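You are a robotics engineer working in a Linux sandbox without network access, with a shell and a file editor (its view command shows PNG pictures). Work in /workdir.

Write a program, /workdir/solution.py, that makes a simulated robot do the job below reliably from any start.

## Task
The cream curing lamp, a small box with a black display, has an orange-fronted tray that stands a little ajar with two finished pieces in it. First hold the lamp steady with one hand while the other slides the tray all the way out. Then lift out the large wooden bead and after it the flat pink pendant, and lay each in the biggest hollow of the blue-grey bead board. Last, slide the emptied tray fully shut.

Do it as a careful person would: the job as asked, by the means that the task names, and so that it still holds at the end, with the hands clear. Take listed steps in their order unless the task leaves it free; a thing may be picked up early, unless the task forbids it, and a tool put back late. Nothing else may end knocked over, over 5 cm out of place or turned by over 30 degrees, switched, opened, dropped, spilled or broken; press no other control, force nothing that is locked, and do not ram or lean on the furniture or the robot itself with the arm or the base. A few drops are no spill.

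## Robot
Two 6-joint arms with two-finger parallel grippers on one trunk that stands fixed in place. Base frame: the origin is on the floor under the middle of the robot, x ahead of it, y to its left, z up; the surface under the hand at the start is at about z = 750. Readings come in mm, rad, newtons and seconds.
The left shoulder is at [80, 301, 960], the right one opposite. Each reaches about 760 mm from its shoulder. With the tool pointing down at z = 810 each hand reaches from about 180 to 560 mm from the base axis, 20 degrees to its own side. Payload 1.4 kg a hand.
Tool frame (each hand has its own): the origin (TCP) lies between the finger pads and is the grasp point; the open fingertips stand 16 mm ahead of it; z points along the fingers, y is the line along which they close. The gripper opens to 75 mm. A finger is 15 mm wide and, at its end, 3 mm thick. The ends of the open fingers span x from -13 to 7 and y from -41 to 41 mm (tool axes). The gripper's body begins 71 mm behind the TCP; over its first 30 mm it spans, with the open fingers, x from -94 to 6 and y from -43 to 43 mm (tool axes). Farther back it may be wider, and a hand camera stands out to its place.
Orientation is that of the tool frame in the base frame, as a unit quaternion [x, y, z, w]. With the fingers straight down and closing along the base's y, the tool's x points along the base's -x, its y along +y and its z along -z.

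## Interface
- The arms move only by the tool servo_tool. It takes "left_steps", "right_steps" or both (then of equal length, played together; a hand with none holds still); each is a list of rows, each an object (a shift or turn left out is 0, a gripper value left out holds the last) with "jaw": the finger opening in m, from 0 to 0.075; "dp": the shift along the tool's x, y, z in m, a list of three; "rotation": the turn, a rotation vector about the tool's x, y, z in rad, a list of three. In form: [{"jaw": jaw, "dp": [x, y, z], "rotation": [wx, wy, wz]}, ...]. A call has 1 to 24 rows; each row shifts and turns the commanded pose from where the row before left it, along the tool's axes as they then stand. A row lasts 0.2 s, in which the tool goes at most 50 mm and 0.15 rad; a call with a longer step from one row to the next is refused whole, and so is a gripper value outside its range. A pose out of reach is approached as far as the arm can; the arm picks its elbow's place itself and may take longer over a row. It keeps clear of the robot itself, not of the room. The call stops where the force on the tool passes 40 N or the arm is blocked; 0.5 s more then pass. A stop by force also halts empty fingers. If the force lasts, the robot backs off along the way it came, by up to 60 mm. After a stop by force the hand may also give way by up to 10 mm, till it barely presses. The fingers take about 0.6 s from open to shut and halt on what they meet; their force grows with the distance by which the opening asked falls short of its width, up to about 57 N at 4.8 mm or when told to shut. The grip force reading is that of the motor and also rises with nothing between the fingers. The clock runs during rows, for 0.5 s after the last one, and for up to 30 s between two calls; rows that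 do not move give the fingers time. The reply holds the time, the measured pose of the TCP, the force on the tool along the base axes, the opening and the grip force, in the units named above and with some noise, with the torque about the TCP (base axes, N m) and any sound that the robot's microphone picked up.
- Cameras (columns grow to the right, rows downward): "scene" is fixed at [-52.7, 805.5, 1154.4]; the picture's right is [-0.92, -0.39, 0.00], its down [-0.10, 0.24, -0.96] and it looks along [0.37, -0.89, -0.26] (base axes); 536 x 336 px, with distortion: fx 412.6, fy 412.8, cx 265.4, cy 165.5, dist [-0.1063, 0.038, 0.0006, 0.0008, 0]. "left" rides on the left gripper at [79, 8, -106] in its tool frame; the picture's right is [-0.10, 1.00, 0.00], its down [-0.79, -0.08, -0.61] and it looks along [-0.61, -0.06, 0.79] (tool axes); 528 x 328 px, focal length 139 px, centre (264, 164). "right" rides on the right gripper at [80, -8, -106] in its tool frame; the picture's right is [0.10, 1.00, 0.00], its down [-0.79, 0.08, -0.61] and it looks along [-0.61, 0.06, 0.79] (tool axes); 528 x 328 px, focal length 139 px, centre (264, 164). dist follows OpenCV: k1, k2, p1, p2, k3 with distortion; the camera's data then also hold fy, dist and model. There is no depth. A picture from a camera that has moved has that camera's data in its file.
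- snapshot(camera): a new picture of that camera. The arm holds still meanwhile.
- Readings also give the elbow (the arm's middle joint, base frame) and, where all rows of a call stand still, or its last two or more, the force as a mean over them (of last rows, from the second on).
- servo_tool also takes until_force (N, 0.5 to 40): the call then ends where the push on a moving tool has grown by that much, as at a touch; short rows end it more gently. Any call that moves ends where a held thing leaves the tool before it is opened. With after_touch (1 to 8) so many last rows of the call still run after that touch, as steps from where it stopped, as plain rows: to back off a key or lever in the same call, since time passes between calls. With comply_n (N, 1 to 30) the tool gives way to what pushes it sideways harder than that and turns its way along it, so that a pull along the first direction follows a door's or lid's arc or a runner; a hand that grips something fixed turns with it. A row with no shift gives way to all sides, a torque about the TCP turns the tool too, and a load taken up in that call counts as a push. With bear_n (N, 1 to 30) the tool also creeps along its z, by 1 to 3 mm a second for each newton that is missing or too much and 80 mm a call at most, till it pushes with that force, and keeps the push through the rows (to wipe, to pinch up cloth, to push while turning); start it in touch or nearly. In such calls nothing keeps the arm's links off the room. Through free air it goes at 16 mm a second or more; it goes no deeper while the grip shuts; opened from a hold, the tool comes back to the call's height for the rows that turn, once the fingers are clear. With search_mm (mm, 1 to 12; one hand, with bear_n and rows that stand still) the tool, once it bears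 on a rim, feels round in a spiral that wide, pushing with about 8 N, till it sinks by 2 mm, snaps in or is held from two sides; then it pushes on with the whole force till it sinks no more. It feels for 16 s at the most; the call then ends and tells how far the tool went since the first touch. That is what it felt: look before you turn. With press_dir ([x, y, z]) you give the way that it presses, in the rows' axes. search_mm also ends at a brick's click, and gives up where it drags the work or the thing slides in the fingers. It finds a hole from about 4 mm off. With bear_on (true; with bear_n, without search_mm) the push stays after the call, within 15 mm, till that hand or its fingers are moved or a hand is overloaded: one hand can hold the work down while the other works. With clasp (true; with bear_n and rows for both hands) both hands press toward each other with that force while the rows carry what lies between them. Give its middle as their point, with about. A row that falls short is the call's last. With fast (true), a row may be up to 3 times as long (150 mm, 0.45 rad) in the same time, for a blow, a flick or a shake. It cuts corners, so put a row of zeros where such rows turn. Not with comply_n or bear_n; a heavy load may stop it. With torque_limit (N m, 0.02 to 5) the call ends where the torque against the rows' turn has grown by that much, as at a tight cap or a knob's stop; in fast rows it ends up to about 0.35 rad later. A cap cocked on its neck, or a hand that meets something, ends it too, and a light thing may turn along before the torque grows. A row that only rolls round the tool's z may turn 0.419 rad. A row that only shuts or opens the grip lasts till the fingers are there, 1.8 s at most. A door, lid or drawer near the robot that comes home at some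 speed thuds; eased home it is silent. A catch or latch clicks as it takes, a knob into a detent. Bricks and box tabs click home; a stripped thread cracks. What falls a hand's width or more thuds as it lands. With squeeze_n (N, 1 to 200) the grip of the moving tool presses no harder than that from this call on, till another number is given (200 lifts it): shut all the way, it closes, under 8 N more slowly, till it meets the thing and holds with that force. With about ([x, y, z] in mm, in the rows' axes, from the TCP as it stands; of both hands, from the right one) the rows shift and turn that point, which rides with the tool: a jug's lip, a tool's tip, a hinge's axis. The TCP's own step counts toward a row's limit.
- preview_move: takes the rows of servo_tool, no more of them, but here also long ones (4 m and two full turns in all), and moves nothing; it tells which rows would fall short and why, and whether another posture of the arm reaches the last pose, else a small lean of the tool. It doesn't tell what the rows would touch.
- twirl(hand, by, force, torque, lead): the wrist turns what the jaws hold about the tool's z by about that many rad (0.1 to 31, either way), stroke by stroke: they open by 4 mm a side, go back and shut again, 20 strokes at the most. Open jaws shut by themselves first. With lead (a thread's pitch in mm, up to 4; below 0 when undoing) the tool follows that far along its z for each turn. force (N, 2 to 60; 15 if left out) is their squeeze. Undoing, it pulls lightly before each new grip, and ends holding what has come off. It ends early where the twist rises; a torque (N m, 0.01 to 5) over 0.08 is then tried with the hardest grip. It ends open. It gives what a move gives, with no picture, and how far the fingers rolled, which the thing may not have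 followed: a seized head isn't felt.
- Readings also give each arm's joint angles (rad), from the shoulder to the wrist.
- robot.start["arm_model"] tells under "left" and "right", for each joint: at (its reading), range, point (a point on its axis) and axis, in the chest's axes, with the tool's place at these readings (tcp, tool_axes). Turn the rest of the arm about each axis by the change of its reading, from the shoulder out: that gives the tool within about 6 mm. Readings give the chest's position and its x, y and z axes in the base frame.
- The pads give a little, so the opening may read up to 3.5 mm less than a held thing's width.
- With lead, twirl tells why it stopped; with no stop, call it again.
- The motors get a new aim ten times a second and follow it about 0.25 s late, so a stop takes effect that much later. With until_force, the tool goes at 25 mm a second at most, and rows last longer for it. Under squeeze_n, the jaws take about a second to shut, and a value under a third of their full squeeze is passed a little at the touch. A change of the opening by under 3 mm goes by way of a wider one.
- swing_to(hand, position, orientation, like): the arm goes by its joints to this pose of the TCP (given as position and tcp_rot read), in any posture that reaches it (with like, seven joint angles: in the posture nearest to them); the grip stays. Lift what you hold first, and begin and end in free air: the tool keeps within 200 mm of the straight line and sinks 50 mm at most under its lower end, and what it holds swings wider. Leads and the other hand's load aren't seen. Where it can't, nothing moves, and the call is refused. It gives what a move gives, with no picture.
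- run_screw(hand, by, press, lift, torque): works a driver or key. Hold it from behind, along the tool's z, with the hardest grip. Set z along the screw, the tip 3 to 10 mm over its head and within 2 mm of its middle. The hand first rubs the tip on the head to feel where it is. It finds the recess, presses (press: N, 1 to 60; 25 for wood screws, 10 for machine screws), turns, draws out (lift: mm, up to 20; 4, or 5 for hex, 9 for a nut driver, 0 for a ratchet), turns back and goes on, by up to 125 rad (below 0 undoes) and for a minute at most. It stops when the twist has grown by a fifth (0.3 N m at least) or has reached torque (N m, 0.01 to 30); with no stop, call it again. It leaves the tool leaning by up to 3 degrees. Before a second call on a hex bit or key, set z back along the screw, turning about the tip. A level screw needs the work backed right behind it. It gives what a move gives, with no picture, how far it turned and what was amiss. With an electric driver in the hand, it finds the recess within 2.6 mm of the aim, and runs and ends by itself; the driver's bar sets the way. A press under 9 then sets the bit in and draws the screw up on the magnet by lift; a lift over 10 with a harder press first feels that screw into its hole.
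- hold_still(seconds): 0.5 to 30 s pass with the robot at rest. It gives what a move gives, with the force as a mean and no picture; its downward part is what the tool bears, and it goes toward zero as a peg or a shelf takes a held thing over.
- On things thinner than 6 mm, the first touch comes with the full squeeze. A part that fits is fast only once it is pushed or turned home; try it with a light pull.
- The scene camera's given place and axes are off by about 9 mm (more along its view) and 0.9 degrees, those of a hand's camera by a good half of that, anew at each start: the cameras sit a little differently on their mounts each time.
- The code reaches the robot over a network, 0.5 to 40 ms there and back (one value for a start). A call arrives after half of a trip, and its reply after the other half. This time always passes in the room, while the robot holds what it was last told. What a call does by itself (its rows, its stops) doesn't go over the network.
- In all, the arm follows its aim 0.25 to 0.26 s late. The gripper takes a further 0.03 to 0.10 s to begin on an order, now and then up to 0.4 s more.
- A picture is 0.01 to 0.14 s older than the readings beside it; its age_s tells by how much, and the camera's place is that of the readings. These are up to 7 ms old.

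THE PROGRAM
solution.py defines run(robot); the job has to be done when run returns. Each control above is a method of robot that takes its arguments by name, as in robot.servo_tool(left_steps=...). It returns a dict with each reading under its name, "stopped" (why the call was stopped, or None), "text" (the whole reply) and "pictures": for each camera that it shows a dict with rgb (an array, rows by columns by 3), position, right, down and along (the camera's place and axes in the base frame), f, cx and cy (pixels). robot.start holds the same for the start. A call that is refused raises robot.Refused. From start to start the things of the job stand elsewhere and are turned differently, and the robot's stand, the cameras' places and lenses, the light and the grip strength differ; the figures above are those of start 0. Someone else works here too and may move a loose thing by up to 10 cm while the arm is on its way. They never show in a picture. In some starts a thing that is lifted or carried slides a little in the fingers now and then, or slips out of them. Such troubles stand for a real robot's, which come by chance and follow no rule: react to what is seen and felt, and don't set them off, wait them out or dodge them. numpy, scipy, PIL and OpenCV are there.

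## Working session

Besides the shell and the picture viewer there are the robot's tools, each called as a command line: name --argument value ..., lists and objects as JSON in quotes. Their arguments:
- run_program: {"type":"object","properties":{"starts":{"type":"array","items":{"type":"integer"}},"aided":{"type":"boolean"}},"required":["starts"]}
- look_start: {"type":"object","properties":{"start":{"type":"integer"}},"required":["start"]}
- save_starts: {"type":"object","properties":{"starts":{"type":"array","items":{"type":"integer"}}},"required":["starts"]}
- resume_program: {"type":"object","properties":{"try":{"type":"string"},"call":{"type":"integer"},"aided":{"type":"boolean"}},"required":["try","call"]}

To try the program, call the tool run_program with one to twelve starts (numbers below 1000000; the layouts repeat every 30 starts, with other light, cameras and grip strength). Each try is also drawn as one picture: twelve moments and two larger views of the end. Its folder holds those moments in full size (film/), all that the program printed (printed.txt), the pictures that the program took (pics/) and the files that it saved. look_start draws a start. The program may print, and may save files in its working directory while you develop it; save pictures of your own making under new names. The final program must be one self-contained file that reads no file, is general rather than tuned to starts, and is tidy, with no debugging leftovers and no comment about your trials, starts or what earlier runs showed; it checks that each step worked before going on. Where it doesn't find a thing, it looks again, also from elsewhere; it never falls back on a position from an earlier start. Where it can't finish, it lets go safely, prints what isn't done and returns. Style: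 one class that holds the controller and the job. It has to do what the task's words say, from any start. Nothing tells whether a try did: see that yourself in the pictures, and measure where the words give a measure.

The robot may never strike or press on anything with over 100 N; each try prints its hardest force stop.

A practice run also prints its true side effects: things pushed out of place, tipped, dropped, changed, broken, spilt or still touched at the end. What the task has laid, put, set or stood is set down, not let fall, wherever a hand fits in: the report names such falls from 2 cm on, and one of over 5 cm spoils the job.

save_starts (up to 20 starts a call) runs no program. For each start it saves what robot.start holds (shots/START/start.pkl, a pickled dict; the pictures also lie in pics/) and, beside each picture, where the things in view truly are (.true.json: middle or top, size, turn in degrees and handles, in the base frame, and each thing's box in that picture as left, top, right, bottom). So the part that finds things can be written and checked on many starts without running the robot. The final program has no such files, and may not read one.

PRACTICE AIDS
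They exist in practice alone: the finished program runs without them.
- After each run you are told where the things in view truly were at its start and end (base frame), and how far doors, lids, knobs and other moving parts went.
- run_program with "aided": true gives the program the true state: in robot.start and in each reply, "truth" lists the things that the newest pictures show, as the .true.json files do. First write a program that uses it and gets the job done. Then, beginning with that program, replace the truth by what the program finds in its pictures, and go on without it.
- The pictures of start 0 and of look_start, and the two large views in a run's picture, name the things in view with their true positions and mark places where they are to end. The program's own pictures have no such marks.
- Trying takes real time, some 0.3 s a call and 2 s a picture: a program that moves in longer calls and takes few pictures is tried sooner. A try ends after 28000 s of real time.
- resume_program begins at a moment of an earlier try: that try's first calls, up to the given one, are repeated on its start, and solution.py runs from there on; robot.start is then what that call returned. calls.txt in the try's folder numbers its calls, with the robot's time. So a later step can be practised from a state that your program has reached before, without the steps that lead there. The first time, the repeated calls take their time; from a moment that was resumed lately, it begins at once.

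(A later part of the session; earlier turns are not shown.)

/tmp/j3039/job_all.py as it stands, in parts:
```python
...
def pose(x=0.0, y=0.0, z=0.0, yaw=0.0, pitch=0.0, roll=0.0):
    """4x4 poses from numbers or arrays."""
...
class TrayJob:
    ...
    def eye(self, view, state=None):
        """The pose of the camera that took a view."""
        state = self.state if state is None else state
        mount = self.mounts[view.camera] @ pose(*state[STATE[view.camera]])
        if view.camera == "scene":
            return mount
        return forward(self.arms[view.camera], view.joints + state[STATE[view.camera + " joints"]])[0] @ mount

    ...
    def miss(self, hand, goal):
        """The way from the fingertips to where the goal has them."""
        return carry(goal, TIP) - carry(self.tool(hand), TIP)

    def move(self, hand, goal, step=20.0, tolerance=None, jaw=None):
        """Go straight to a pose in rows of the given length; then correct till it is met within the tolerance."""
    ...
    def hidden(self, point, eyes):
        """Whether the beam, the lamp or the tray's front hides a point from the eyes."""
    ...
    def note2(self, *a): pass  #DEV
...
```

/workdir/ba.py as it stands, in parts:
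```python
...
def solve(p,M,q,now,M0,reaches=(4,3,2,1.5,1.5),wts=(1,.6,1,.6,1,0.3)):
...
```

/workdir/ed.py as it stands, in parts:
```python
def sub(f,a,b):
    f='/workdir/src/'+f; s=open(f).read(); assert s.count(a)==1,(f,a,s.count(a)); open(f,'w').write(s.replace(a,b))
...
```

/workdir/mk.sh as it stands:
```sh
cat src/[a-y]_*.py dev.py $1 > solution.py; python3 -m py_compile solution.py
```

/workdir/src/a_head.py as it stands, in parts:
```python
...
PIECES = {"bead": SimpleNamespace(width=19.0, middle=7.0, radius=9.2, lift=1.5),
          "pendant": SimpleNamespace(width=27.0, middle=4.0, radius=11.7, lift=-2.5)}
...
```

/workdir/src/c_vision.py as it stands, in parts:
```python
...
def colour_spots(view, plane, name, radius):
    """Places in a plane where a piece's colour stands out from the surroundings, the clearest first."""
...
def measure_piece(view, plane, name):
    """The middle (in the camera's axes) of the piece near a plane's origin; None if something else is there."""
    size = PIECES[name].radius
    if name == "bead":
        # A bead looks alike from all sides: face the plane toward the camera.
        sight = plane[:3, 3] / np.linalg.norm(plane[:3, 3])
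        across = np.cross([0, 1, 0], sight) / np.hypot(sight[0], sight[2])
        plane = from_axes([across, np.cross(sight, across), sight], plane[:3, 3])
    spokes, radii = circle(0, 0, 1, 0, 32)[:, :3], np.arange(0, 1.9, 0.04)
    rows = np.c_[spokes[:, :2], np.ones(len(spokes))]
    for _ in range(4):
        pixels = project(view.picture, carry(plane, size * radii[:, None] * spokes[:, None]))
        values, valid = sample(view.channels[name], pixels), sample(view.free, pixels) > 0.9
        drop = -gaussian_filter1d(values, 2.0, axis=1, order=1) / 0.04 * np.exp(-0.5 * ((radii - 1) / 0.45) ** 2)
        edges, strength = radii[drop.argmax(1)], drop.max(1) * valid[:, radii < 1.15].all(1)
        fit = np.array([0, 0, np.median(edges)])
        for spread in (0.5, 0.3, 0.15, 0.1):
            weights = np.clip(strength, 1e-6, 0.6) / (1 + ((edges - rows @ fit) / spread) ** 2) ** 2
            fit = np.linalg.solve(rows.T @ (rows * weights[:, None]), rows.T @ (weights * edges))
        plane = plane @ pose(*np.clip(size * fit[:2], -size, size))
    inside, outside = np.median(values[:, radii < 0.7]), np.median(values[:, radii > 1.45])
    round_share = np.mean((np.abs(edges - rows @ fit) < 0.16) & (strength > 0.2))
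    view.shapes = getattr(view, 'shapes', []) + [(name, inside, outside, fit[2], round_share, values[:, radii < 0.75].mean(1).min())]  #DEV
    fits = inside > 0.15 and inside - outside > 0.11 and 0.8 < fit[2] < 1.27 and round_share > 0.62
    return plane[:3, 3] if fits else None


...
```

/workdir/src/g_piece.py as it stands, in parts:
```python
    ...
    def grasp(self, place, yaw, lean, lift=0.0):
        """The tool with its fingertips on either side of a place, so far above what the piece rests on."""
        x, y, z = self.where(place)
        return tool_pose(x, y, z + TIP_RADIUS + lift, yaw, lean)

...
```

```bash
cd /workdir; cat src/g_piece.py src/z_tail.py dev.py m1.py ed.py offline.py
```

```text
    # ------------------------------------------------------------ the pieces

    def look_for(self, name, around, distance, radius, eyes):
        """Look at a place, and note the pieces that show round it; true if the named one does."""
        view = self.look_at(self.free_hands(), self.where(around), distance, eyes)
        eyes.append(self.eye(view)[:3, 3])
        for thing in ("lamp", "board"):
            self.observe(view, thing, search=thing == around.thing)
        seen = {each: self.see_piece(view, each, self.where(around), radius if each == name else 60) for each in PIECES}
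        self.pieces.update({each: place for each, place in seen.items() if place})
        return seen[name] is not None

    def find_piece(self, name):
        """Look for a piece where it was last, then in the tray and the hollow, then farther and farther round."""
        tray = resting("tray", "lamp", 0, -10 - self.travel, TRAY_FLOOR)
        last, eyes = self.pieces.get(name, tray), []
        if self.look_for(name, last, 200, 70, eyes):
            return self.pieces[name]
        x, y, _ = self.where(last)
        rings = [(x + out * np.cos(angle), y + out * np.sin(angle)) for out in (150, 320) for angle in np.arange(6) * 60 * DEG]
        for around in [last, tray, resting("big hollow", "board", 0, 45, HOLLOW_FLOOR)] + [
                resting("table", "table", x, y, 0) for x, y in rings if 150 < x < 750 and abs(y) < 650]:
            if self.look_for(name, around, 270, 200, eyes) and self.look_for(name, self.pieces[name], 200, 30, []):
                return self.pieces[name]
        self.pieces[name] = last
        raise RuntimeError(f"the {name} was not found")

    def grasp(self, place, yaw, lean, lift=0.0):
        """The tool with its fingertips on either side of a place, so far above what the piece rests on."""
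        x, y, z = self.where(place)
        return tool_pose(x, y, z + TIP_RADIUS + lift, yaw, lean)

    def finger_room(self, name, place, points):
        """Least distance of finger points from all that stands higher than a place."""
        gaps = [np.full(points.shape[:-2], 99.0)]
        if place.on != "lamp top":
            gaps += self.lamp_gap(points, 0, self.travel)
        if place.on == "tray":
            x, _, z = np.moveaxis(local(self.frame("lamp"), points), -1, 0)
            gaps.append(np.maximum(PAN[1, 0] - 3 - np.abs(x), z - PAN[1, 2]).min(-1))
        if place.on in ("big hollow", "small hollow", "table"):
            points_there = local(self.frame("board"), points)
            inside = [-box_distance(points_there, block(area, -99, 99)) for area in [BIG_HOLLOW, *SMALL_HOLLOWS]]
            gaps.append(np.max([box_distance(points_there, block(BOARD, 0, BOARD_TOP)), *inside], 0).min(-1))
        for other in set(self.pieces) - {name}:
            centre = self.where(self.pieces[other]) + [0, 0, 4]
            gaps.append(np.linalg.norm(points - centre, axis=-1).min(-1) - PIECES[other].width / 2)
        return np.min(gaps, 0)

    def grasps(self, hand, name, places):
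        """The ways for a hand to have a piece between its fingers at the places: the best heading for each lean."""
        found = []
        for place in places:
            point = self.where(place)
            x, y = point[:2] - self.arms[hand].base
            turns = np.arange(-110, 111, 10)[:, None] * DEG
            yaws = np.arctan2(y, x) + turns
            goal = self.grasp(place, yaws, LEANS)
            cost = np.maximum(self.strain(hand, goal, self.travel), self.strain(hand, raised(goal)))
            cost += 1.5 * LEANS ** 2 + 0.2 * turns ** 2
            fingers = carry(goal, finger_points(PIECES[name].width + 16).reshape(-1, 3))
            cost += 0.35 * crowding(np.maximum(self.finger_room(name, place, fingers), -1), 8)
            for above in (raised(goal), pose(z=30) @ goal):
                cost += 0.7 * self.hidden(point + [0, 0, 4], (above @ self.mounts[hand])[..., :3, 3])
            if place.loop is not None:
                loop = self.frame(place.thing)[:3, :2] @ [np.cos(place.loop), np.sin(place.loop)]
                cost += 25 * np.maximum(np.abs(goal[..., :3, 1] @ loop) - 0.65, 0) ** 2
            found += [SimpleNamespace(cost=cost[k, j], hand=hand, place=place, yaw=yaws[k, 0], lean=LEANS[j])
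                      for j, k in enumerate(cost.argmin(0))]
        return found

    def hollow_places(self, name):
        """Places on the big hollow's floor that leave room for, or are clear of, the other piece."""
        other = next((self.where(place) for each, place in self.pieces.items() if each != name and place.on == "big hollow"), None)
        places = [resting("big hollow", "board", x, 44, HOLLOW_FLOOR) for x in (-30, -20, 20, 30)]
        return [place for place in places if other is None or np.linalg.norm(self.where(place) - other) > 34]

    def relay_places(self):
        """Bare spots of the table that both hands reach."""
        view = self.look_at(self.free_hands(), np.array([400.0, 0.0, TABLE]), 330)
        self.observe(view, "lamp", search=False)
        grid, room = bare_table(view, np.linalg.solve(self.eye(view), pose(400, 0, TABLE)), 240, 2.5)
        points, room = grid[::4, ::4] + [400, 0, TABLE], room[::4, ::4]
        for thing, box in (("lamp", LAMP_BODY + [[0, -25 - self.travel, 0], [0, 0, 0]]), ("board", block(BOARD, 0, BOARD_TOP))):
            room = np.minimum(room, box_distance(local(self.frame(thing), points), box))
        reach = np.max([np.linalg.norm(points[..., :2] - arm.base, axis=-1) for arm in self.arms.values()], 0)
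        score = np.where((room > 32) & (points[..., 0] > 240), np.minimum(room, 60) - 0.25 * np.maximum(reach, 470), -np.inf)
        places = []
        while len(places) < 4 and np.isfinite(score.max()):
            best = points.reshape(-1, 3)[score.argmax()]
            places.append(resting("table", "table", *best[:2], 0))
            score[np.linalg.norm(points - best, axis=-1) < 45] = -np.inf
        return places

    def pair(self, picks, lays):
        """The cheapest pick and lay that one hand can join without tilting the piece much; None if all cost too much."""
        pairs = [(pick.cost + lay.cost + 12 * (pick.lean - lay.lean) ** 2, pick, lay) for pick in picks for lay in lays
                 if pick.hand == lay.hand and abs(pick.lean - lay.lean) < 0.35 and max(pick.cost, lay.cost) < COST_LIMIT]
        return min(pairs, key=lambda pair: pair[0])[1:] if pairs else None

    def plan_carry(self, name):
        """How to pick a piece up, and the spot of the table for a change of hands if no hand reaches both ends."""
        picks = [pick for hand in HANDS for pick in self.grasps(hand, name, [self.pieces[name]])]
        lays = [lay for hand in HANDS for lay in self.grasps(hand, name, self.hollow_places(name))]
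        direct = self.pair(picks, lays)
        if direct:
            self.say('direct', direct[0].hand, direct[0].cost, direct[0].lean, direct[1].cost, direct[1].lean)  #DEV
            return direct[0], []
        layer = min(lays, key=lambda lay: lay.cost).hand
        spots = [spot for spot in self.relay_places() if self.pair(self.grasps(layer, name, [spot]), lays)]
        relay = self.pair(picks, self.grasps(OTHER[layer], name, spots))
        if not relay:
            raise RuntimeError(f"no hand can bring the {name} to the hollow")
        self.say('relay', relay[0].hand, relay[0].cost, relay[0].lean, relay[1].cost, relay[1].lean, relay[1].place.at)  #DEV
        return relay[0], [relay[1].place]

    def aim_anew(self, name, pick):
        """Correct a pick by a new picture of the hand's own camera; true if that shows the piece."""
        view, before = self.snapshot(pick.hand), self.where(pick.place)
        if pick.place.thing != "table":
            self.observe(view, pick.place.thing, search=False)
        place = self.see_piece(view, name, before, 24)
        if place is None and self.hidden(before + [0, 0, 4], self.eye(view)[:3, 3]):
            return False
        if place is None or np.linalg.norm(self.where(place) - before) > 14:
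            raise RuntimeError(f"the {name} is no longer where it was")
        self.pieces[name] = pick.place = place
        return True

    def pick_up(self, name):
        pick, relay = self.plan_carry(name)
        hand, piece = pick.hand, PIECES[name]
        self.park(OTHER[hand])
        self.go(hand, raised(self.grasp(pick.place, pick.yaw, pick.lean)), jaw=75)
        if not self.aim_anew(name, pick) and pick.place.thing != "table":
            self.stays(pick.place.thing, hand)
        self.move(hand, self.grasp(pick.place, pick.yaw, pick.lean, 32), 12, jaw=piece.width + 16)
        self.aim_anew(name, pick)
        self.move(hand, self.grasp(pick.place, pick.yaw, pick.lean, 18), 6, tolerance=1.5)
        goal = self.grasp(pick.place, pick.yaw, pick.lean)
        self.move(hand, pose(z=-piece.dip) @ goal, 4)
        if self.miss(hand, goal)[2] < -1.0:
            self.move(hand, pose(z=-piece.dip - 3) @ goal, 2)
        self.note2('pick', hand, goal)  #DEV
        self.laid.discard(name)
        self.grip(hand, 0, squeeze_n=SQUEEZE)
        self.note2('gripped', hand, goal)  #DEV
        if not 0.55 * piece.width < self.jaw(hand) < piece.width + 8:
            self.grip(hand, piece.width + 16)
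            raise RuntimeError(f"the fingers missed the {name}")
        self.held = SimpleNamespace(name=name, hand=hand, lean=pick.lean, cost=0.0, elsewhere=relay or [pick.place])
        self.move(hand, self.grasp(pick.place, pick.yaw, pick.lean, 20), 5)
        self.rise(hand)
        self.check_hold()

    def check_hold(self):
        """If the fingers have shut on nothing, note that the piece has fallen from where the hand is."""
        held = self.held
        if held and self.jaw(held.hand) < 0.4 * PIECES[held.name].width:
            x, y, _ = carry(self.tool(held.hand), TIP)
            self.pieces[held.name] = self.resting_place([x, y, TABLE + 999], [x, y, TABLE], held.name)
            self.held = None
            raise RuntimeError(f"the {held.name} slipped out of the fingers")

    def lay_down(self, places):
        """Set the held piece down at one of the places; false if the hand reaches none of them."""
        name, hand = self.held.name, self.held.hand
        plan = self.pair([self.held], self.grasps(hand, name, places))
        if plan is None:
            return False
        lay = plan[1]
        self.park(OTHER[hand])
        self.go(hand, raised(self.grasp(lay.place, lay.yaw, lay.lean)))
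        if lay.place.thing != "table":
            self.stays(lay.place.thing, hand)
        self.move(hand, self.grasp(lay.place, lay.yaw, lay.lean, 36), 12)
        if lay.place.thing != "table" and not self.observe(self.snapshot(hand), lay.place.thing, search=False):
            self.stays(lay.place.thing, hand)
        self.move(hand, self.grasp(lay.place, lay.yaw, lay.lean, 20), 6, tolerance=2.5)
        goal = self.grasp(lay.place, lay.yaw, lay.lean)
        self.move(hand, pose(z=-2.5) @ goal, 4)
        if self.miss(hand, goal)[2] < -1.5:
            self.move(hand, pose(z=-5) @ goal, 2)
        self.note2('lay', hand, goal)  #DEV
        self.check_hold()
        self.grip(hand, PIECES[name].width + 12)
        self.pieces[name], self.held = lay.place, None
        self.laid.add(name)
        self.move(hand, pose(z=20) @ goal, 6)
        self.rise(hand)
        return True

    def bring(self, name):
        """Take a piece toward the big hollow unless it has been laid there and is seen there; true in that case."""
        if self.held is None:
            place = self.find_piece(name)
            if name in self.laid and place.on == "big hollow" and within(BIG_FLOOR, *place.at[:2], -4):
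                return True
            self.pick_up(name)
        else:
            self.inspect("board")
        if not self.lay_down(self.hollow_places(name)) and not self.lay_down(self.held.elsewhere):
            raise RuntimeError(f"there is nowhere to set the {name} down")
        return False

    # ------------------------------------------------------------ the job

    def recover(self):
        """After a trouble, let the arms come to rest and lift both hands clear."""
        self.call("hold_still", seconds=1.5)
        for action in (self.check_hold, *(lambda hand=hand: self.rise(hand) for hand in HANDS)):
            self.attempt(action)

    def attempt(self, action, *arguments):
        """The action's result, or None after a trouble, which is told."""
        try:
            return action(*arguments)
        except (RuntimeError, self.robot.Refused) as trouble:
            print(f"Trouble: {trouble}.")
            return None

    def achieve(self, tries, step, *arguments):
        """Repeat a step, which looks first and acts if it must, till it finds its aim met."""
        for _ in range(tries):
            met = self.attempt(step, *arguments)
            if met:
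                return True
            if met is None:
                self.recover()
        return False

    def run(self):
        steps = [("find the lamp and the board", 2, self.find_things), ("slide the tray out", 6, self.open_tray),
                 ("lay the bead in the big hollow", 12, self.bring, "bead"),
                 ("lay the pendant in the big hollow", 12, self.bring, "pendant"), ("shut the tray", 6, self.shut_tray),
                 *((f"see that the {name} still lies in the big hollow", 6, self.bring, name) for name in PIECES)]
        while steps and self.achieve(*steps[0][1:]):
            steps.pop(0)
        if self.held:
            self.attempt(self.lay_down, self.held.elsewhere)
        for hand in HANDS:
            self.attempt(self.park, hand)
        print("Not done: " + "; ".join(step[0] for step in steps) + "." if steps else "The job is done.")


def run(robot):
    TrayJob(robot).run()


import pickle, traceback, builtins
np.set_printoptions(suppress=True, precision=1, linewidth=200)
DEVLOG=open('dev.txt','w')
def dprint(*a): builtins.print(*a,file=DEVLOG,flush=True)
def print(*a): builtins.print(*a); dprint('>>>',*a)
class Logged:
    def __init__(s, r): s.r=r; s.start=r.start; s.Refused=r.Refused; s.log=[('start',{},r.start)]; s.truth={}; s.now=[]; s.take(r.start)
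    def take(s,r):
        if r.get('pictures'): s.now=r.get('truth',[]) or []
        for t in r.get('truth',[]) or []: s.truth[t['name']]=t
    def __getattr__(s,n):
        def f(**k):
            r=getattr(s.r,n)(**k); s.log.append((n,k,r)); s.take(r)
            if r.get('stopped') or 'sound' in r['text'] or 'short' in r['text']: dprint('  !!',len(s.log)-1,n,r.get('stopped'),[l for l in r['text'].split('\n') if not l.startswith(('left_','right_','chest','time','truth'))][:4])
            return r
        return f
class DevJob(TrayJob):
    def say(s,*a): dprint('[%d t%.0f]'%(len(s.robot.log)-1,s.readings['time_s']),*[round(float(x),1) if isinstance(x,float) else x for x in a])
    def snap(s): return {'state':s.state.copy(),'travel':s.travel,'cov':s.covariance.copy(),'found':set(s.found)}
    def note(s,view,thing,fit):
        s.say('see',view.camera,thing,'OK' if fit else '--',' '.join('%.2f/%d/%.2f/d%.0f%s'%(f.quality,f.support,f.likeness,f.d2,'g'*int(f.grazing)) for f in s.fits if f is fit or f is s.fits[0]),*(('trav',fit and fit.travel and float(fit.travel),s.robot.truth.get('uv lamp tray',{}).get('now')) if thing=='lamp' else ()))
        s.robot.log.append(('state',{'thing':thing,'ok':bool(fit)},s.snap()))
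    def note2(s,tag,hand,goal):
        s.say(tag,hand,'miss(lamp axes)',s.miss(hand,goal)@s.frame('lamp')[:3,:3],'F',np.array(s.readings[hand+'_contact_force'])@s.frame('lamp')[:3,:3],'slant',slant(goal)/DEG,'w',s.jaw(hand))
        s.robot.log.append(('note',{'tag':tag,'hand':hand},{'goal':goal,'tool':s.tool(hand),**s.snap()}))
    def note3(s,view,name,place,places,near,radius):
        T=[np.array(t['centre']) for t in s.robot.now if t['name']==('large wooden bead' if name=='bead' else 'resin pendant')]
        e=min([s.where(place)-t for t in T],key=np.linalg.norm) if place and T else None
        sh=[' '.join('%.2f'%x for x in h[1:]) for h in getattr(view,'shapes',[]) if h[0]==name]
        s.say('piece',view.camera,name,*((place.on,place.at,'loop',place.loop and place.loop/DEG,'err',e,len(places)) if place else ('--',)),sh[:3])
        s.robot.log.append(('piece',{'name':name,'near':near,'radius':radius,'place':place and vars(place).copy()},s.snap()))
def run(robot):
    R=Logged(robot); J=DevJob(R)
    try: dev_main(J)
    except Exception: print(traceback.format_exc())
    finally: pickle.dump(R.log,open('log.pkl','wb'))
def dev_main(J): J.run()
def sub(f,a,b):
    f='/workdir/src/'+f; s=open(f).read(); assert s.count(a)==1,(f,a,s.count(a)); open(f,'w').write(s.replace(a,b))
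def cut(f,a,b,new):
    f='/workdir/src/'+f; s=open(f).read(); i=s.index(a); j=s.index(b,i) if b else len(s); open(f,'w').write(s[:i]+new+s[j:])
import sys,pickle,glob,os,time,json
import numpy as np, cv2
from types import SimpleNamespace
from mont import mont
np.set_printoptions(suppress=True,precision=1,linewidth=220)
src=''.join(open(f).read() for f in sorted(glob.glob('/workdir/src/[a-y]_*.py')))
os.makedirs(f'/tmp/j{os.getpid()}',exist_ok=True); open(f'/tmp/j{os.getpid()}/job_all.py','w').write(src); sys.path.insert(0,f'/tmp/j{os.getpid()}')
from job_all import *
import job_all
def tr(T,n): return [t for t in T if t['name']==n][0]
def true_frames(T):
    out={}
    for k,n in(('lamp','uv resin lamp'),('board','near bead board')):
        t=[t for t in T if t['name']==n]
        if t: out[k]=pose(*t[0]['centre'][:2],750,t[0]['yaw']*DEG)
    return out
def err(J,k,F):
    v=J.state[STATE[k]]; return np.r_[v[:3]-F[k][:3,3],wrap(v[3]-np.arctan2(F[k][1,0],F[k][0,0]))/DEG,v[4:]/DEG]
def draw(view,fits,s=2):
    im=view.picture['rgb'].copy(); im[view.free<.5]=(im[view.free<.5]*.6+[60,0,0]).astype(np.uint8)
    im=cv2.resize(im,None,fx=s,fy=s,interpolation=cv2.INTER_CUBIC)
    for thing,f in fits:
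        eye=local(f.frame,(0,0,0)); O=[o for _,o,_ in (lamp_outline if thing=='lamp' else board_outline)(eye,True)]
        if f.travel is not None: O.append(panel_outline(eye,f.travel))
        for x in (project(view.picture,carry(f.frame,np.vstack(O)[:,:3]))+.5)*s:
            if abs(x).max()<5000: cv2.circle(im,(int(x[0]),int(x[1])),1,(0,255,0),-1)
    return im
def replay(run):
    log=pickle.load(open(f'/workdir/runs/{run}/log.pkl','rb'))
    J=TrayJob(SimpleNamespace(start=log[0][2]))
    for i,(n,k,r) in enumerate(log):
        J.readings.update(r)
        for c,p in r.get('pictures',{}).items(): yield J,i,J.make_view(c,p),r
def entries(run):
    """yield J,i,kind,args,reply,last view with the logged filter state"""
    log=pickle.load(open(f'/workdir/runs/{run}/log.pkl','rb'))
    J=TrayJob(SimpleNamespace(start=log[0][2])); last=None; J.truth=[]
    for i,(n,k,r) in enumerate(log):
        if n in('state','note','piece'):
            J.state=r['state'].copy(); J.travel=r['travel']; J.covariance=r['cov'].copy(); J.found=set(r['found'])
        else:
            J.readings.update(r)
            for c,p in r.get('pictures',{}).items():
                st=J.state.copy(),J.covariance.copy(); last=J.make_view(c,p); J.state,J.covariance=st; J.truth=r.get('truth',[])
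        yield J,i,n,k,r,last
```

```bash
cd /workdir; cat > /tmp/e.py <<'E'
import sys; sys.path.insert(0,'/workdir')
from ed import *
sub('g_piece.py','''        goal = self.grasp(pick.place, pick.yaw, pick.lean)
        self.move(hand, pose(z=-piece.dip) @ goal, 4)
        if self.miss(hand, goal)[2] < -1.0:
            self.move(hand, pose(z=-piece.dip - 3) @ goal, 2)
        self.note2('pick', hand, goal)  #DEV
''','''        goal = self.grasp(pick.place, pick.yaw, pick.lean)
        self.lower(hand, goal, piece.lift)
        self.note2('pick', hand, goal)  #DEV
''')
sub('g_piece.py','''        self.move(hand, pose(z=-2.5) @ goal, 4)
        if self.miss(hand, goal)[2] < -1.5:
            self.move(hand, pose(z=-5) @ goal, 2)
''','''        self.lower(hand, goal, self.held.lift - 2.0)
''')
sub('g_piece.py','''        self.held = SimpleNamespace(name=name, hand=hand, lean=pick.lean, cost=0.0, elsewhere=relay or [pick.place])
''','''        self.held = SimpleNamespace(name=name, hand=hand, lean=pick.lean, cost=0.0, elsewhere=relay or [pick.place],
                                    lift=np.clip(-self.miss(hand, goal)[2], 0, 6))
''')
sub('g_piece.py','''    def pick_up(self, name):
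''','''    def lower(self, hand, goal, lift):
        """Come down gently to so far above a goal, and aim lower if the arm stops short."""
        self.move(hand, pose(z=lift) @ goal, 4)
        if -self.miss(hand, goal)[2] > lift + 3.5:
            self.move(hand, pose(z=lift - 3) @ goal, 2)

    def pick_up(self, name):
''')
sub('g_piece.py','''        if place is None and self.hidden(before + [0, 0, 4], self.eye(view)[:3, 3]):
            return False
''','''        spots = colour_spots(view, np.linalg.solve(self.eye(view), pose(*before) @ pose(z=PIECES[name].middle)), name, 30)
        if place is None and (self.hidden(before + [0, 0, 4], self.eye(view)[:3, 3]) or any(np.linalg.norm(spots, axis=1) < 8)):
            return False
''')
sub('c_vision.py','0.8 < fit[2] < 1.27 and round_share > 0.62','0.8 < fit[2] < 1.33 and round_share > 0.72')
E
python3 /tmp/e.py && sh mk.sh m1.py && echo ok
```

```text
ok
```

run_program --starts '[0,12,27,5]' --aided true

```text
start 0: the program ran to its end; ended at 240 s after 149 calls; force stops 0; side effects: none; picture: runs/012_start0/film.png
truly, at the start (base frame, mm): uv resin lamp middle [414.0, 198.0, 790.0], turned -105.0 degrees; uv lamp tray middle [374.0, 209.0, 768.0], slid to 20.0 (shut 0.0, open 95.0); large wooden bead middle [379.0, 230.0, 771.0], turned -106.0 degrees; near bead board big well top [577.0, -124.0, 754.0], turned -109.0 degrees; resin pendant middle [375.0, 193.0, 766.0], turned -106.0 degrees; uv lamp start key middle [375.0, 167.0, 829.0], slid to -0.0 (shut 0.0, open 2.0); uv resin lamp plug middle [488.0, 317.0, 771.0], turned -94.0 degrees; uv resin lamp cord middle [481.0, 290.0, 763.0]; white triangle scoop middle [526.0, -6.0, 770.0], turned 97.0 degrees; near bead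 board middle [535.0, -109.0, 757.0], turned -109.0 degrees; resin pendant middle [563.0, 354.0, 752.0], turned -60.0 degrees; clear elastic spool middle [485.0, -196.0, 770.0], turned -110.0 degrees; metal bangle middle [575.0, 260.0, 753.0], turned -90.0 degrees; resin pendant middle [573.0, 389.0, 752.0], turned -85.0 degrees
truly, at the end (base frame, mm): uv resin lamp middle [422.0, 201.0, 790.0], turned -107.0 degrees; uv lamp tray middle [401.0, 207.0, 768.0], slid to -0.0 (shut 0.0, open 95.0); large wooden bead middle [574.0, -108.0, 761.0], turned -168.0 degrees; near bead board big well top [577.0, -124.0, 754.0], turned -109.0 degrees; resin pendant middle [565.0, -145.0, 756.0], turned -153.0 degrees; uv lamp start key middle [382.0, 171.0, 829.0], slid to -0.0 (shut 0.0, open 2.0); uv resin lamp plug middle [489.0, 316.0, 770.0], turned -90.0 degrees; uv resin lamp cord middle [486.0, 290.0, 760.0]; lid middle [555.0, -475.0, 815.0], turned -90.0 degrees; resin pendant middle [563.0, 354.0, 752.0], turned -60.0 degrees; lid middle [555.0, -550.0, 815.0], turned -90.0 degrees; resin pendant middle [573.0, 389.0, 752.0], turned -85.0 degrees; jar of blue pony beads middle [555.0, -475.0, 784.0], turned -90.0 degrees; clear elastic spool middle [485.0, -196.0, 770.0], turned -110.0 degrees; jar of lilac round beads middle [555.0, -550.0, 784.0], turned -90.0 degrees; metal bangle middle [575.0, 260.0, 753.0], turned -90.0 degrees
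truly, parts that move: uv lamp tray slides from 0 (shut) to 95 (open) mm: 20 at the start, -0 to 95 on the way, -0 at the end; uv lamp start key slides from 0 (shut) to 2 (open) mm: -0 at the start, -0 to -0 on the way, -0 at the end; dial turns from 0 (shut) to 355 (open) degrees: 0 at the start, 0 to 0 on the way, 0 at the end; hair claw jaw turns from 0 (shut) to 38 (open) degrees: -0 at the start, -0 to -0 on the way, -0 at the end; cleaner start key slides from 0 (shut) to 2 (open) mm: -0 at the start, -0 to -0 on the way, -0 at the end; cleaner lid turns from 0 (shut) to 102 (open) degrees: -0 at the start, -0 to -0 on the way, -0 at the end; tweezer arm turns from 0 (shut) to 8 (open) degrees: -0 at the start, -0 to -0 on the way, -0 at the end
Trouble: the finger did not get in behind the tray's front.
The job is done.

start 12: the program ran to its end; ended at 272 s after 161 calls; force stops 0; side effects: none; picture: runs/012_start12/film.png
truly, at the start (base frame, mm): uv resin lamp middle [586.0, 96.0, 790.0], turned -151.0 degrees; uv lamp tray middle [566.0, 132.0, 768.0], slid to 20.0 (shut 0.0, open 95.0); large wooden bead middle [585.0, 143.0, 771.0], turned -151.0 degrees; near bead board big well top [573.0, -206.0, 754.0], turned -39.0 degrees; resin pendant middle [555.0, 121.0, 766.0], turned -151.0 degrees; white triangle scoop middle [445.0, -213.0, 770.0], turned 167.0 degrees; uv lamp start key middle [537.0, 103.0, 829.0], slid to -0.0 (shut 0.0, open 2.0); near bead board middle [545.0, -240.0, 757.0], turned -39.0 degrees; hair claw jaw middle [425.0, -390.0, 767.0], turned to -0.0 degrees (shut 0.0, open 38.0); orange segment hair claw middle [427.0, -389.0, 757.0], turned -135.0 degrees; cotton drawstring pouch middle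 [426.0, -402.0, 752.0], its own corners [[416.0, -325.0, 756.0], [348.0, -396.0, 756.0], [427.0, -475.0, 750.0], [494.0, -415.0, 752.0]], 100% lying open; lid middle [304.0, -481.0, 815.0], turned -135.0 degrees; clear elastic spool middle [609.0, -317.0, 770.0], turned -40.0 degrees; jar of blue pony beads middle [304.0, -481.0, 784.0], turned -135.0 degrees; pouch drawstring middle [407.0, -472.0, 752.0]
truly, at the end (base frame, mm): uv resin lamp middle [586.0, 96.0, 790.0], turned -151.0 degrees; uv lamp tray middle [576.0, 115.0, 768.0], slid to -0.0 (shut 0.0, open 95.0); large wooden bead middle [559.0, -193.0, 761.0], turned 103.0 degrees; near bead board big well top [573.0, -204.0, 754.0], turned -39.0 degrees; resin pendant middle [582.0, -221.0, 756.0], turned 135.0 degrees; lid middle [304.0, -481.0, 815.0], turned -135.0 degrees; lid middle [251.0, -534.0, 815.0], turned -135.0 degrees; jar of blue pony beads middle [304.0, -481.0, 784.0], turned -135.0 degrees; jar of lilac round beads middle [251.0, -534.0, 784.0], turned -135.0 degrees; teaspoon middle [318.0, -551.0, 757.0], turned -131.0 degrees; hair claw jaw middle [425.0, -390.0, 767.0], turned to -0.0 degrees (shut 0.0, open 38.0); pouch drawstring middle [407.0, -472.0, 752.0]; cotton drawstring pouch middle [426.0, -402.0, 752.0], its own corners [[416.0, -325.0, 756.0], [348.0, -396.0, 756.0], [427.0, -475.0, 750.0], [494.0, -415.0, 752.0]], 100% lying open; orange segment hair claw middle [427.0, -389.0, 757.0], turned -135.0 degrees; kitchen scale middle [184.0, -700.0, 759.0], turned -135.0 degrees; white triangle scoop middle [445.0, -212.0, 770.0], turned 167.0 degrees
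truly, parts that move: uv lamp tray slides from 0 (shut) to 95 (open) mm: 20 at the start, -0 to 95 on the way, -0 at the end; uv lamp start key slides from 0 (shut) to 2 (open) mm: -0 at the start, -0 to -0 on the way, -0 at the end; hair claw jaw turns from 0 (shut) to 38 (open) degrees: -0 at the start, -0 to -0 on the way, -0 at the end; cleaner start key slides from 0 (shut) to 2 (open) mm: -0 at the start, -0 to -0 on the way, -0 at the end; tweezer arm turns from 0 (shut) to 8 (open) degrees: -0 at the start, -0 to -0 on the way, -0 at the end
The job is done.

start 27: the program ran to its end; ended at 212 s after 126 calls; force stops 0; side effects: uv lamp plug tipped; uv lamp plug was pushed out of place; picture: runs/012_start27/film.png
truly, at the start (base frame, mm): uv resin lamp middle [322.0, -11.0, 790.0], turned 153.0 degrees; uv lamp tray middle [341.0, 27.0, 768.0], slid to 20.0 (shut 0.0, open 95.0); large wooden bead middle [361.0, 17.0, 771.0], turned 153.0 degrees; near bead board big well top [274.0, -395.0, 754.0], turned -180.0 degrees; resin pendant middle [325.0, 29.0, 766.0], turned 153.0 degrees; uv lamp start key middle [300.0, 34.0, 829.0], slid to -0.0 (shut 0.0, open 2.0); uv resin lamp plug middle [281.0, -137.0, 771.0], turned -134.0 degrees; white triangle scoop middle [368.0, -307.0, 770.0], turned 26.0 degrees; uv resin lamp cord middle [303.0, -133.0, 770.0]; near bead board middle [274.0, -350.0, 757.0], turned -180.0 degrees; clear elastic spool middle [175.0, -332.0, 770.0], turned 180.0 degrees; metal bangle middle [555.0, -117.0, 753.0], turned -135.0 degrees; cleaner start key middle [660.0, -224.0, 801.0], slid to -0.0 (shut 0.0, open 2.0); pouch drawstring middle [211.0, -540.0, 753.0]; long steel tweezers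 middle [530.0, -531.0, 780.0], turned 2.0 degrees; resin pendant middle [613.0, -41.0, 752.0], turned -105.0 degrees
truly, at the end (base frame, mm): uv resin lamp middle [321.0, -11.0, 790.0], turned 152.0 degrees; uv lamp tray middle [331.0, 9.0, 768.0], slid to -0.0 (shut 0.0, open 95.0); large wooden bead middle [291.0, -391.0, 761.0], turned 111.0 degrees; near bead board big well top [272.0, -393.0, 754.0], turned -180.0 degrees; resin pendant middle [252.0, -396.0, 756.0], turned 140.0 degrees; near bead board middle [272.0, -348.0, 757.0], turned -180.0 degrees; clear elastic spool middle [174.0, -331.0, 770.0], turned 179.0 degrees; white triangle scoop middle [366.0, -306.0, 770.0], turned 26.0 degrees; pouch drawstring middle [211.0, -540.0, 753.0]; hair claw jaw middle [142.0, -532.0, 767.0], turned to -0.0 degrees (shut 0.0, open 38.0); orange segment hair claw middle [144.0, -530.0, 757.0], turned -135.0 degrees; cotton drawstring pouch middle [143.0, -543.0, 752.0], its own corners [[133.0, -467.0, 756.0], [65.0, -538.0, 756.0], [144.0, -616.0, 750.0], [211.0, -556.0, 752.0]], 100% lying open; pouch drawstring middle [124.0, -614.0, 752.0]; long steel tweezers middle [530.0, -531.0, 780.0], turned 2.0 degrees; uv resin lamp cord middle [301.0, -136.0, 763.0]; brown bead strand middle [177.0, -673.0, 760.0]
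truly, parts that move: uv lamp tray slides from 0 (shut) to 95 (open) mm: 20 at the start, -0 to 95 on the way, -0 at the end; uv lamp start key slides from 0 (shut) to 2 (open) mm: -0 at the start, -0 to -0 on the way, -0 at the end; cleaner start key slides from 0 (shut) to 2 (open) mm: -0 at the start, -0 to -0 on the way, -0 at the end; tweezer arm turns from 0 (shut) to 8 (open) degrees: -0 at the start, -0 to -0 on the way, -0 at the end; dial turns from 0 (shut) to 355 (open) degrees: 0 at the start, 0 to 0 on the way, 0 at the end; hair claw jaw turns from 0 (shut) to 38 (open) degrees: -0 at the start, -0 to -0 on the way, -0 at the end
Trouble: the lamp is not to be seen where it was.
The job is done.

start 5: the program ran to its end; ended at 329 s after 151 calls; force stops 0; side effects: uv lamp plug tipped; uv lamp was pushed out of place; uv lamp is still touched; uv tray is still touched; picture: runs/012_start5/film.png
truly, at the start (base frame, mm): uv resin lamp middle [391.0, -95.0, 790.0], turned 119.0 degrees; uv lamp tray middle [424.0, -77.0, 768.0], slid to 15.5 (shut 0.0, open 95.0); large wooden bead middle [438.0, -94.0, 771.0], turned 116.0 degrees; near bead board big well top [236.0, -440.0, 754.0], turned 152.0 degrees; resin pendant middle [416.0, -65.0, 766.0], turned 119.0 degrees; uv lamp start key middle [398.0, -45.0, 829.0], slid to -0.0 (shut 0.0, open 2.0); white triangle scoop middle [361.0, -407.0, 770.0], turned -2.0 degrees; near bead board middle [257.0, -400.0, 757.0], turned 152.0 degrees; clear elastic spool middle [180.0, -338.0, 770.0], turned 151.0 degrees; uv resin lamp cord middle [433.0, -113.0, 770.0]; metal bangle middle [555.0, -187.0, 753.0], turned -135.0 degrees; uv resin lamp plug middle [541.0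, -81.0, 773.0], turned -114.0 degrees; resin pendant middle [613.0, -112.0, 752.0], turned -105.0 degrees; resin pendant middle [645.0, -95.0, 752.0], turned -130.0 degrees; long steel tweezers middle [530.0, -602.0, 780.0], turned 2.0 degrees; cleaner lid middle [749.0, -325.0, 858.0], turned to -0.0 degrees (shut 0.0, open 102.0)
truly, at the end (base frame, mm): uv resin lamp middle [578.0, 5.0, 791.0], turned 112.0 degrees; uv lamp tray middle [618.0, 21.0, 769.0], slid to 21.1 (shut 0.0, open 95.0); large wooden bead middle [622.0, -1.0, 772.0], turned 105.0 degrees; near bead board big well top [236.0, -440.0, 754.0], turned 152.0 degrees; resin pendant middle [605.0, 32.0, 767.0], turned 114.0 degrees; uv lamp start key middle [590.0, 54.0, 829.0], slid to -0.0 (shut 0.0, open 2.0); uv resin lamp cord middle [620.0, -16.0, 772.0]; uv resin lamp plug middle [731.0, -1.0, 770.0], turned -117.0 degrees; dial middle [834.0, 113.0, 798.0], turned to 0.0 degrees (shut 0.0, open 355.0); resin pendant middle [645.0, -95.0, 752.0], turned -130.0 degrees; kitchen timer middle [834.0, 113.0, 767.0], turned -135.0 degrees; resin pendant middle [613.0, -112.0, 752.0], turned -105.0 degrees; near bead board middle [257.0, -400.0, 757.0], turned 152.0 degrees; clear elastic spool middle [180.0, -338.0, 770.0], turned 151.0 degrees; white triangle scoop middle [361.0, -407.0, 770.0], turned -2.0 degrees; finger ring middle [837.0, -108.0, 760.0], turned -135.0 degrees
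truly, parts that move: uv lamp tray slides from 0 (shut) to 95 (open) mm: 15.5 at the start, 15.3 to 21.2 on the way, 21.1 at the end; uv lamp start key slides from 0 (shut) to 2 (open) mm: -0 at the start, -0 to -0 on the way, -0 at the end; cleaner lid turns from 0 (shut) to 102 (open) degrees: -0 at the start, -0 to -0 on the way, -0 at the end; hair claw jaw turns from 0 (shut) to 38 (open) degrees: -0 at the start, -0 to -0 on the way, -0 at the end; tweezer arm turns from 0 (shut) to 8 (open) degrees: -0 at the start, -0 to -0 on the way, -0 at the end; dial turns from 0 (shut) to 355 (open) degrees: 0 at the start, 0 to 0 on the way, 0 at the end
Trouble: the tray is out of reach.
Trouble: the left hand cannot reach its goal.
Trouble: the left hand cannot reach its goal.
Trouble: the left hand cannot reach its goal.
Not done: slide the tray out; lay the bead in the big hollow; lay the pendant in the big hollow; shut the tray; see that the bead still lies in the big hollow; see that the pendant still lies in the big hollow.
```

```bash
cd /workdir; cut -c1-230 runs/012_start5/dev.txt
```

```text
[0 t0] see scene lamp OK 0.63/55/0.92/d0 trav 16.6 15.5
[1 t0] see right lamp OK 0.21/17/-0.12/d7 0.62/52/0.93/d8 trav None 15.5
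[2 t0] see left lamp OK 0.86/27/0.00/d3 trav None 15.5
[3 t0] see scene board OK 0.84/61/0.48/d0
[4 t0] see right board OK 0.92/58/0.54/d20
[5 t0] see left board OK 0.72/65/0.42/d0
[11 t9] see right board OK 0.91/70/0.61/d18
[14 t13] see right lamp OK 0.49/41/0.75/d12 0.96/81/0.96/d28 trav 15.2 15.5
[18 t21] see left lamp OK 0.95/80/0.90/d16 trav 17.0 15.5
[21 t23] see left lamp OK 0.97/81/0.91/d9 trav 14.9 15.5
[22 t23] plan 1.3 left [ 9.4  7.3  3.1  0.5 -0.2  0.2] [-6.4 38.  94.8] 0.1
[26 t38] see right lamp OK 0.90/79/0.62/d3 trav 15.5 15.5
[29 t41] hold right miss(lamp axes) [ 0.1 -3.4  1.4] F [ 1.   1.7 10.4] slant 5.0 w 0.0
[32 t45] see left lamp OK 0.84/63/0.75/d10 trav 15.8 15.4
[35 t46] see left lamp -- 0.64/30/0.00/d2 trav None 15.4
[38 t48] hook left miss(lamp axes) [-0.9  0.1  1.9] F [-1.9 -0.   1.4] slant 28.2 w 39.9
[42 t58] leaned left miss(lamp axes) [  1.6 -41.5   7.4] F [ 8.2 12.7  1.2] slant 26.8 w 40.8
[45 t66] leaned left miss(lamp axes) [-1.5 -9.7  4.8] F [1.6 4.2 2. ] slant 26.8 w 40.2
[54 t82] see left lamp OK 0.16/14/0.03/d20 0.94/82/0.84/d4618 trav 16.2 16.9
[55 t82] plan 1.8 left [28.5  7.4  3.1  0.5 -0.1  0.3] [ 0.4 37.4 94.8] 0.1
[59 t97] see right lamp OK 0.87/76/0.78/d3 trav 16.9 16.9
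[62 t100] hold right miss(lamp axes) [ 0.3 -1.2  0.4] F [-1.1  3.7  7.7] slant 6.5 w 0.0
[65 t104] see left lamp OK 0.85/58/0.81/d4 trav 17.1 16.7
[68 t106] see left lamp -- 0.58/22/0.00/d15g trav None 16.7
[75 t111] hook left miss(lamp axes) [-0.4 -3.1  3.1] F [4.1 4.  1.7] slant 31.2 w 39.9
[78 t120] leaned left miss(lamp axes) [  4.5 -24.9   8. ] F [-3.7 -0.1  2.2] slant 31.8 w 40.5
[81 t126] leaned left miss(lamp axes) [  1.3 -12.3   7.3] F [ 7.7 11.6  0.9] slant 31.8 w 40.2
[90 t143] see left lamp OK 0.11/9/-0.09/d7 0.94/83/0.95/d2696 trav None 16.8
[93 t147] see left lamp OK 0.94/83/0.88/d6 trav 16.9 16.8
[94 t147] plan 4.1 left [36.9  4.8  3.   0.5  0.   0.3] [-11.3  38.2  94.8] 0.1
[97 t158] see right lamp OK 0.93/73/0.87/d4 trav 16.4 16.8
[100 t161] hold right miss(lamp axes) [ 0.  -3.6  0.3] F [0.1 2.8 5.4] slant 6.1 w 0.0
[103 t165] see left lamp OK 0.88/49/0.88/d3 trav 16.9 16.5
[106 t167] see left lamp -- 0.61/16/0.00/d5g trav None 16.5
[109 t169] hook left miss(lamp axes) [-0.1  1.8 -2.4] F [-0.   0.1  1.6] slant 30.0 w 39.9
[113 t179] leaned left miss(lamp axes) [  7.5 -47.6  10.3] F [-8.6 -2.6  5.3] slant 33.9 w 40.8
[117 t188] leaned left miss(lamp axes) [ 10.2 -39.1  12.2] F [-2.4  5.9  4.9] slant 33.9 w 40.5
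[125 t202] see left lamp -- 0.10/8/-0.44/d17 trav None 16.7
[128 t205] see left lamp OK 0.10/8/-0.28/d57 0.98/85/0.96/d298 trav 16.6 16.7
[129 t205] plan 8.5 left [39.5  3.5  2.9  0.5  0.2  0.3] [-10.4  38.5  94.6] 0.2
[132 t216] see right lamp OK 0.93/65/0.90/d6 trav 15.8 16.7
[135 t219] hold right miss(lamp axes) [-0.3 -3.8 -0.1] F [-0.2 -5.1  8.2] slant 11.5 w 0.0
[138 t224] see left lamp OK 0.86/45/0.00/d3 trav 16.9 16.5
[141 t225] see left lamp -- 0.64/16/0.00/d5g trav None 16.5
[145 t228] hook left miss(lamp axes) [-1.1 -0.5  1.6] F [-0.1  0.4  1.5] slant 31.0 w 39.9
[149 t239] leaned left miss(lamp axes) [  5.8 -55.5  10.5] F [ 2.3 11.   6.5] slant 37.9 w 40.8
[153 t249] leaned left miss(lamp axes) [  1.9 -51.7  27.6] F [-1.3  4.6  4. ] slant 37.9 w 40.5
[161 t264] see left lamp OK 0.08/7/-0.20/d34 0.96/81/0.76/d387 trav 16.6 16.9
>>> Trouble: the tray is out of reach.
[165 t269] see left lamp OK 0.94/79/0.72/d1 trav 16.0 16.9
[168 t272] see left lamp OK 0.94/83/0.96/d2 trav None 16.9
[171 t275] see left lamp OK 0.80/70/0.86/d8 trav 17.9 16.9
[172 t275] plan 9.6 left [42.   4.2  2.9  0.6  0.2  0.3] [-12.9  38.3  94.5] 0.2
[175 t285] see right lamp OK 0.92/65/0.83/d11 trav 16.1 16.9
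[178 t288] hold right miss(lamp axes) [ 0.1 -2.3  0.9] F [-1.   6.6  4.4] slant 12.7 w 0.0
[181 t293] see left lamp -- 0.26/16/-0.06/d123 trav None 16.7
[183 t293] see scene lamp -- 0.58/35/0.00/d4 trav None 16.7
[185 t293] see right lamp OK 0.91/77/0.90/d4 trav 15.4 16.6
[188 t295] see left lamp -- 0.29/7/-0.07/d107g trav None 16.8
[195 t300] hook left miss(lamp axes) [0.3 1.9 0.2] F [2.8 3.8 2.3] slant 32.7 w 39.9
[199 t311] leaned left miss(lamp axes) [  6.4 -56.7   9. ] F [1.9 7.8 9.1] slant 40.5 w 40.8
[203 t321] leaned left miss(lamp axes) [ -4.9 -60.3  41.3] F [-0.2  5.1  2.7] slant 40.5 w 40.5
>>> Trouble: the left hand cannot reach its goal.
>>> Trouble: the left hand cannot reach its goal.
>>> Trouble: the left hand cannot reach its goal.
>>> Not done: slide the tray out; lay the bead in the big hollow; lay the pendant in the big hollow; shut the tray; see that the bead still lies in the big hollow; see that the pendant still lies in the big hollow.
```

View /workdir/runs/012_start5/film.png

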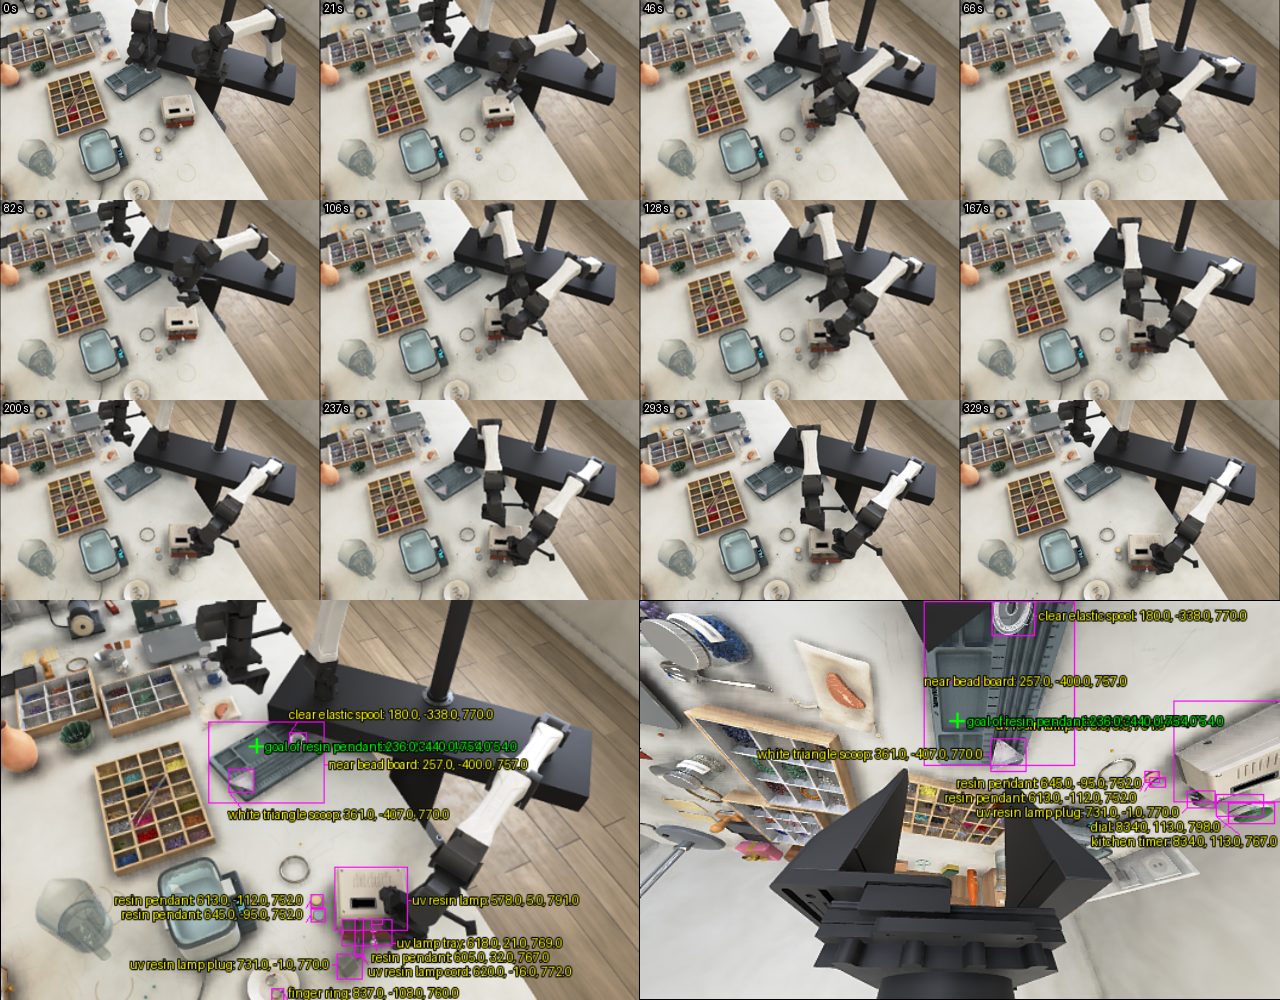

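```bash
cd /workdir; ls runs/012_start5/pics | grep png | head -60 | tr '\n' ' '; cat mont.py crop.py
```

```text
000_left.png 000_right.png 000_scene.png 006_right.png 009_right.png 013_left.png 015_left.png 021_right.png 026_left.png 029_left.png 050_left.png 056_right.png 061_left.png 064_left.png 086_left.png 089_left.png 093_right.png 097_left.png 100_left.png 118_left.png 120_left.png 124_right.png 129_left.png 131_left.png 149_left.png 153_left.png 155_left.png 157_left.png 161_right.png 165_left.png 166_scene.png 167_right.png 169_left.png import sys,numpy as np
from PIL import Image, ImageDraw
def mont(files,out,cols=3,scale=1.0,crop=None):
    ims=[]
    for f in files:
        im=Image.open(f).convert('RGB') if isinstance(f,str) else Image.fromarray(f)
        if crop: im=im.crop(crop)
        im=im.resize((int(im.width*scale),int(im.height*scale)),Image.BICUBIC)
        if isinstance(f,str): ImageDraw.Draw(im).text((2,2),f[-34:],fill=(255,255,0))
        ims.append(im)
    w=max(i.width for i in ims);h=max(i.height for i in ims)
    rows=(len(ims)+cols-1)//cols
    M=Image.new('RGB',(w*cols,h*rows))
    for k,i in enumerate(ims): M.paste(i,((k%cols)*w,(k//cols)*h))
    M.save(out)
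if __name__=='__main__':
    mont(sys.argv[4:],sys.argv[1],int(sys.argv[2]),float(sys.argv[3]))
import json,numpy as np,sys
from PIL import Image
from mont import mont
name=sys.argv[1]; cam=sys.argv[2]; ims=[]
for s in map(int,sys.argv[3:]):
    T=json.load(open(f'shots/{s}/pics/000_{cam}.true.json'))['things']
    b=[t['box'] for t in T if t['name']==name and 'box' in t]
    if not b: continue
    b=b[0]; cx,cy=(b[0]+b[2])/2,(b[1]+b[3])/2; r=max(b[2]-b[0],b[3]-b[1])*0.7
    im=Image.open(f'shots/{s}/pics/000_{cam}.png').convert('RGB').crop((int(cx-r),int(cy-r),int(cx+r),int(cy+r))).resize((400,400),Image.BICUBIC)
    ims.append(np.array(im))
mont(ims,'/tmp/m.png',4)
```

```bash
cd /workdir; P=runs/012_start5/pics; python3 mont.py /tmp/a.png 2 1.5 $P/009_right.png $P/013_left.png $P/026_left.png $P/050_left.png
```

```text
(no output)
```

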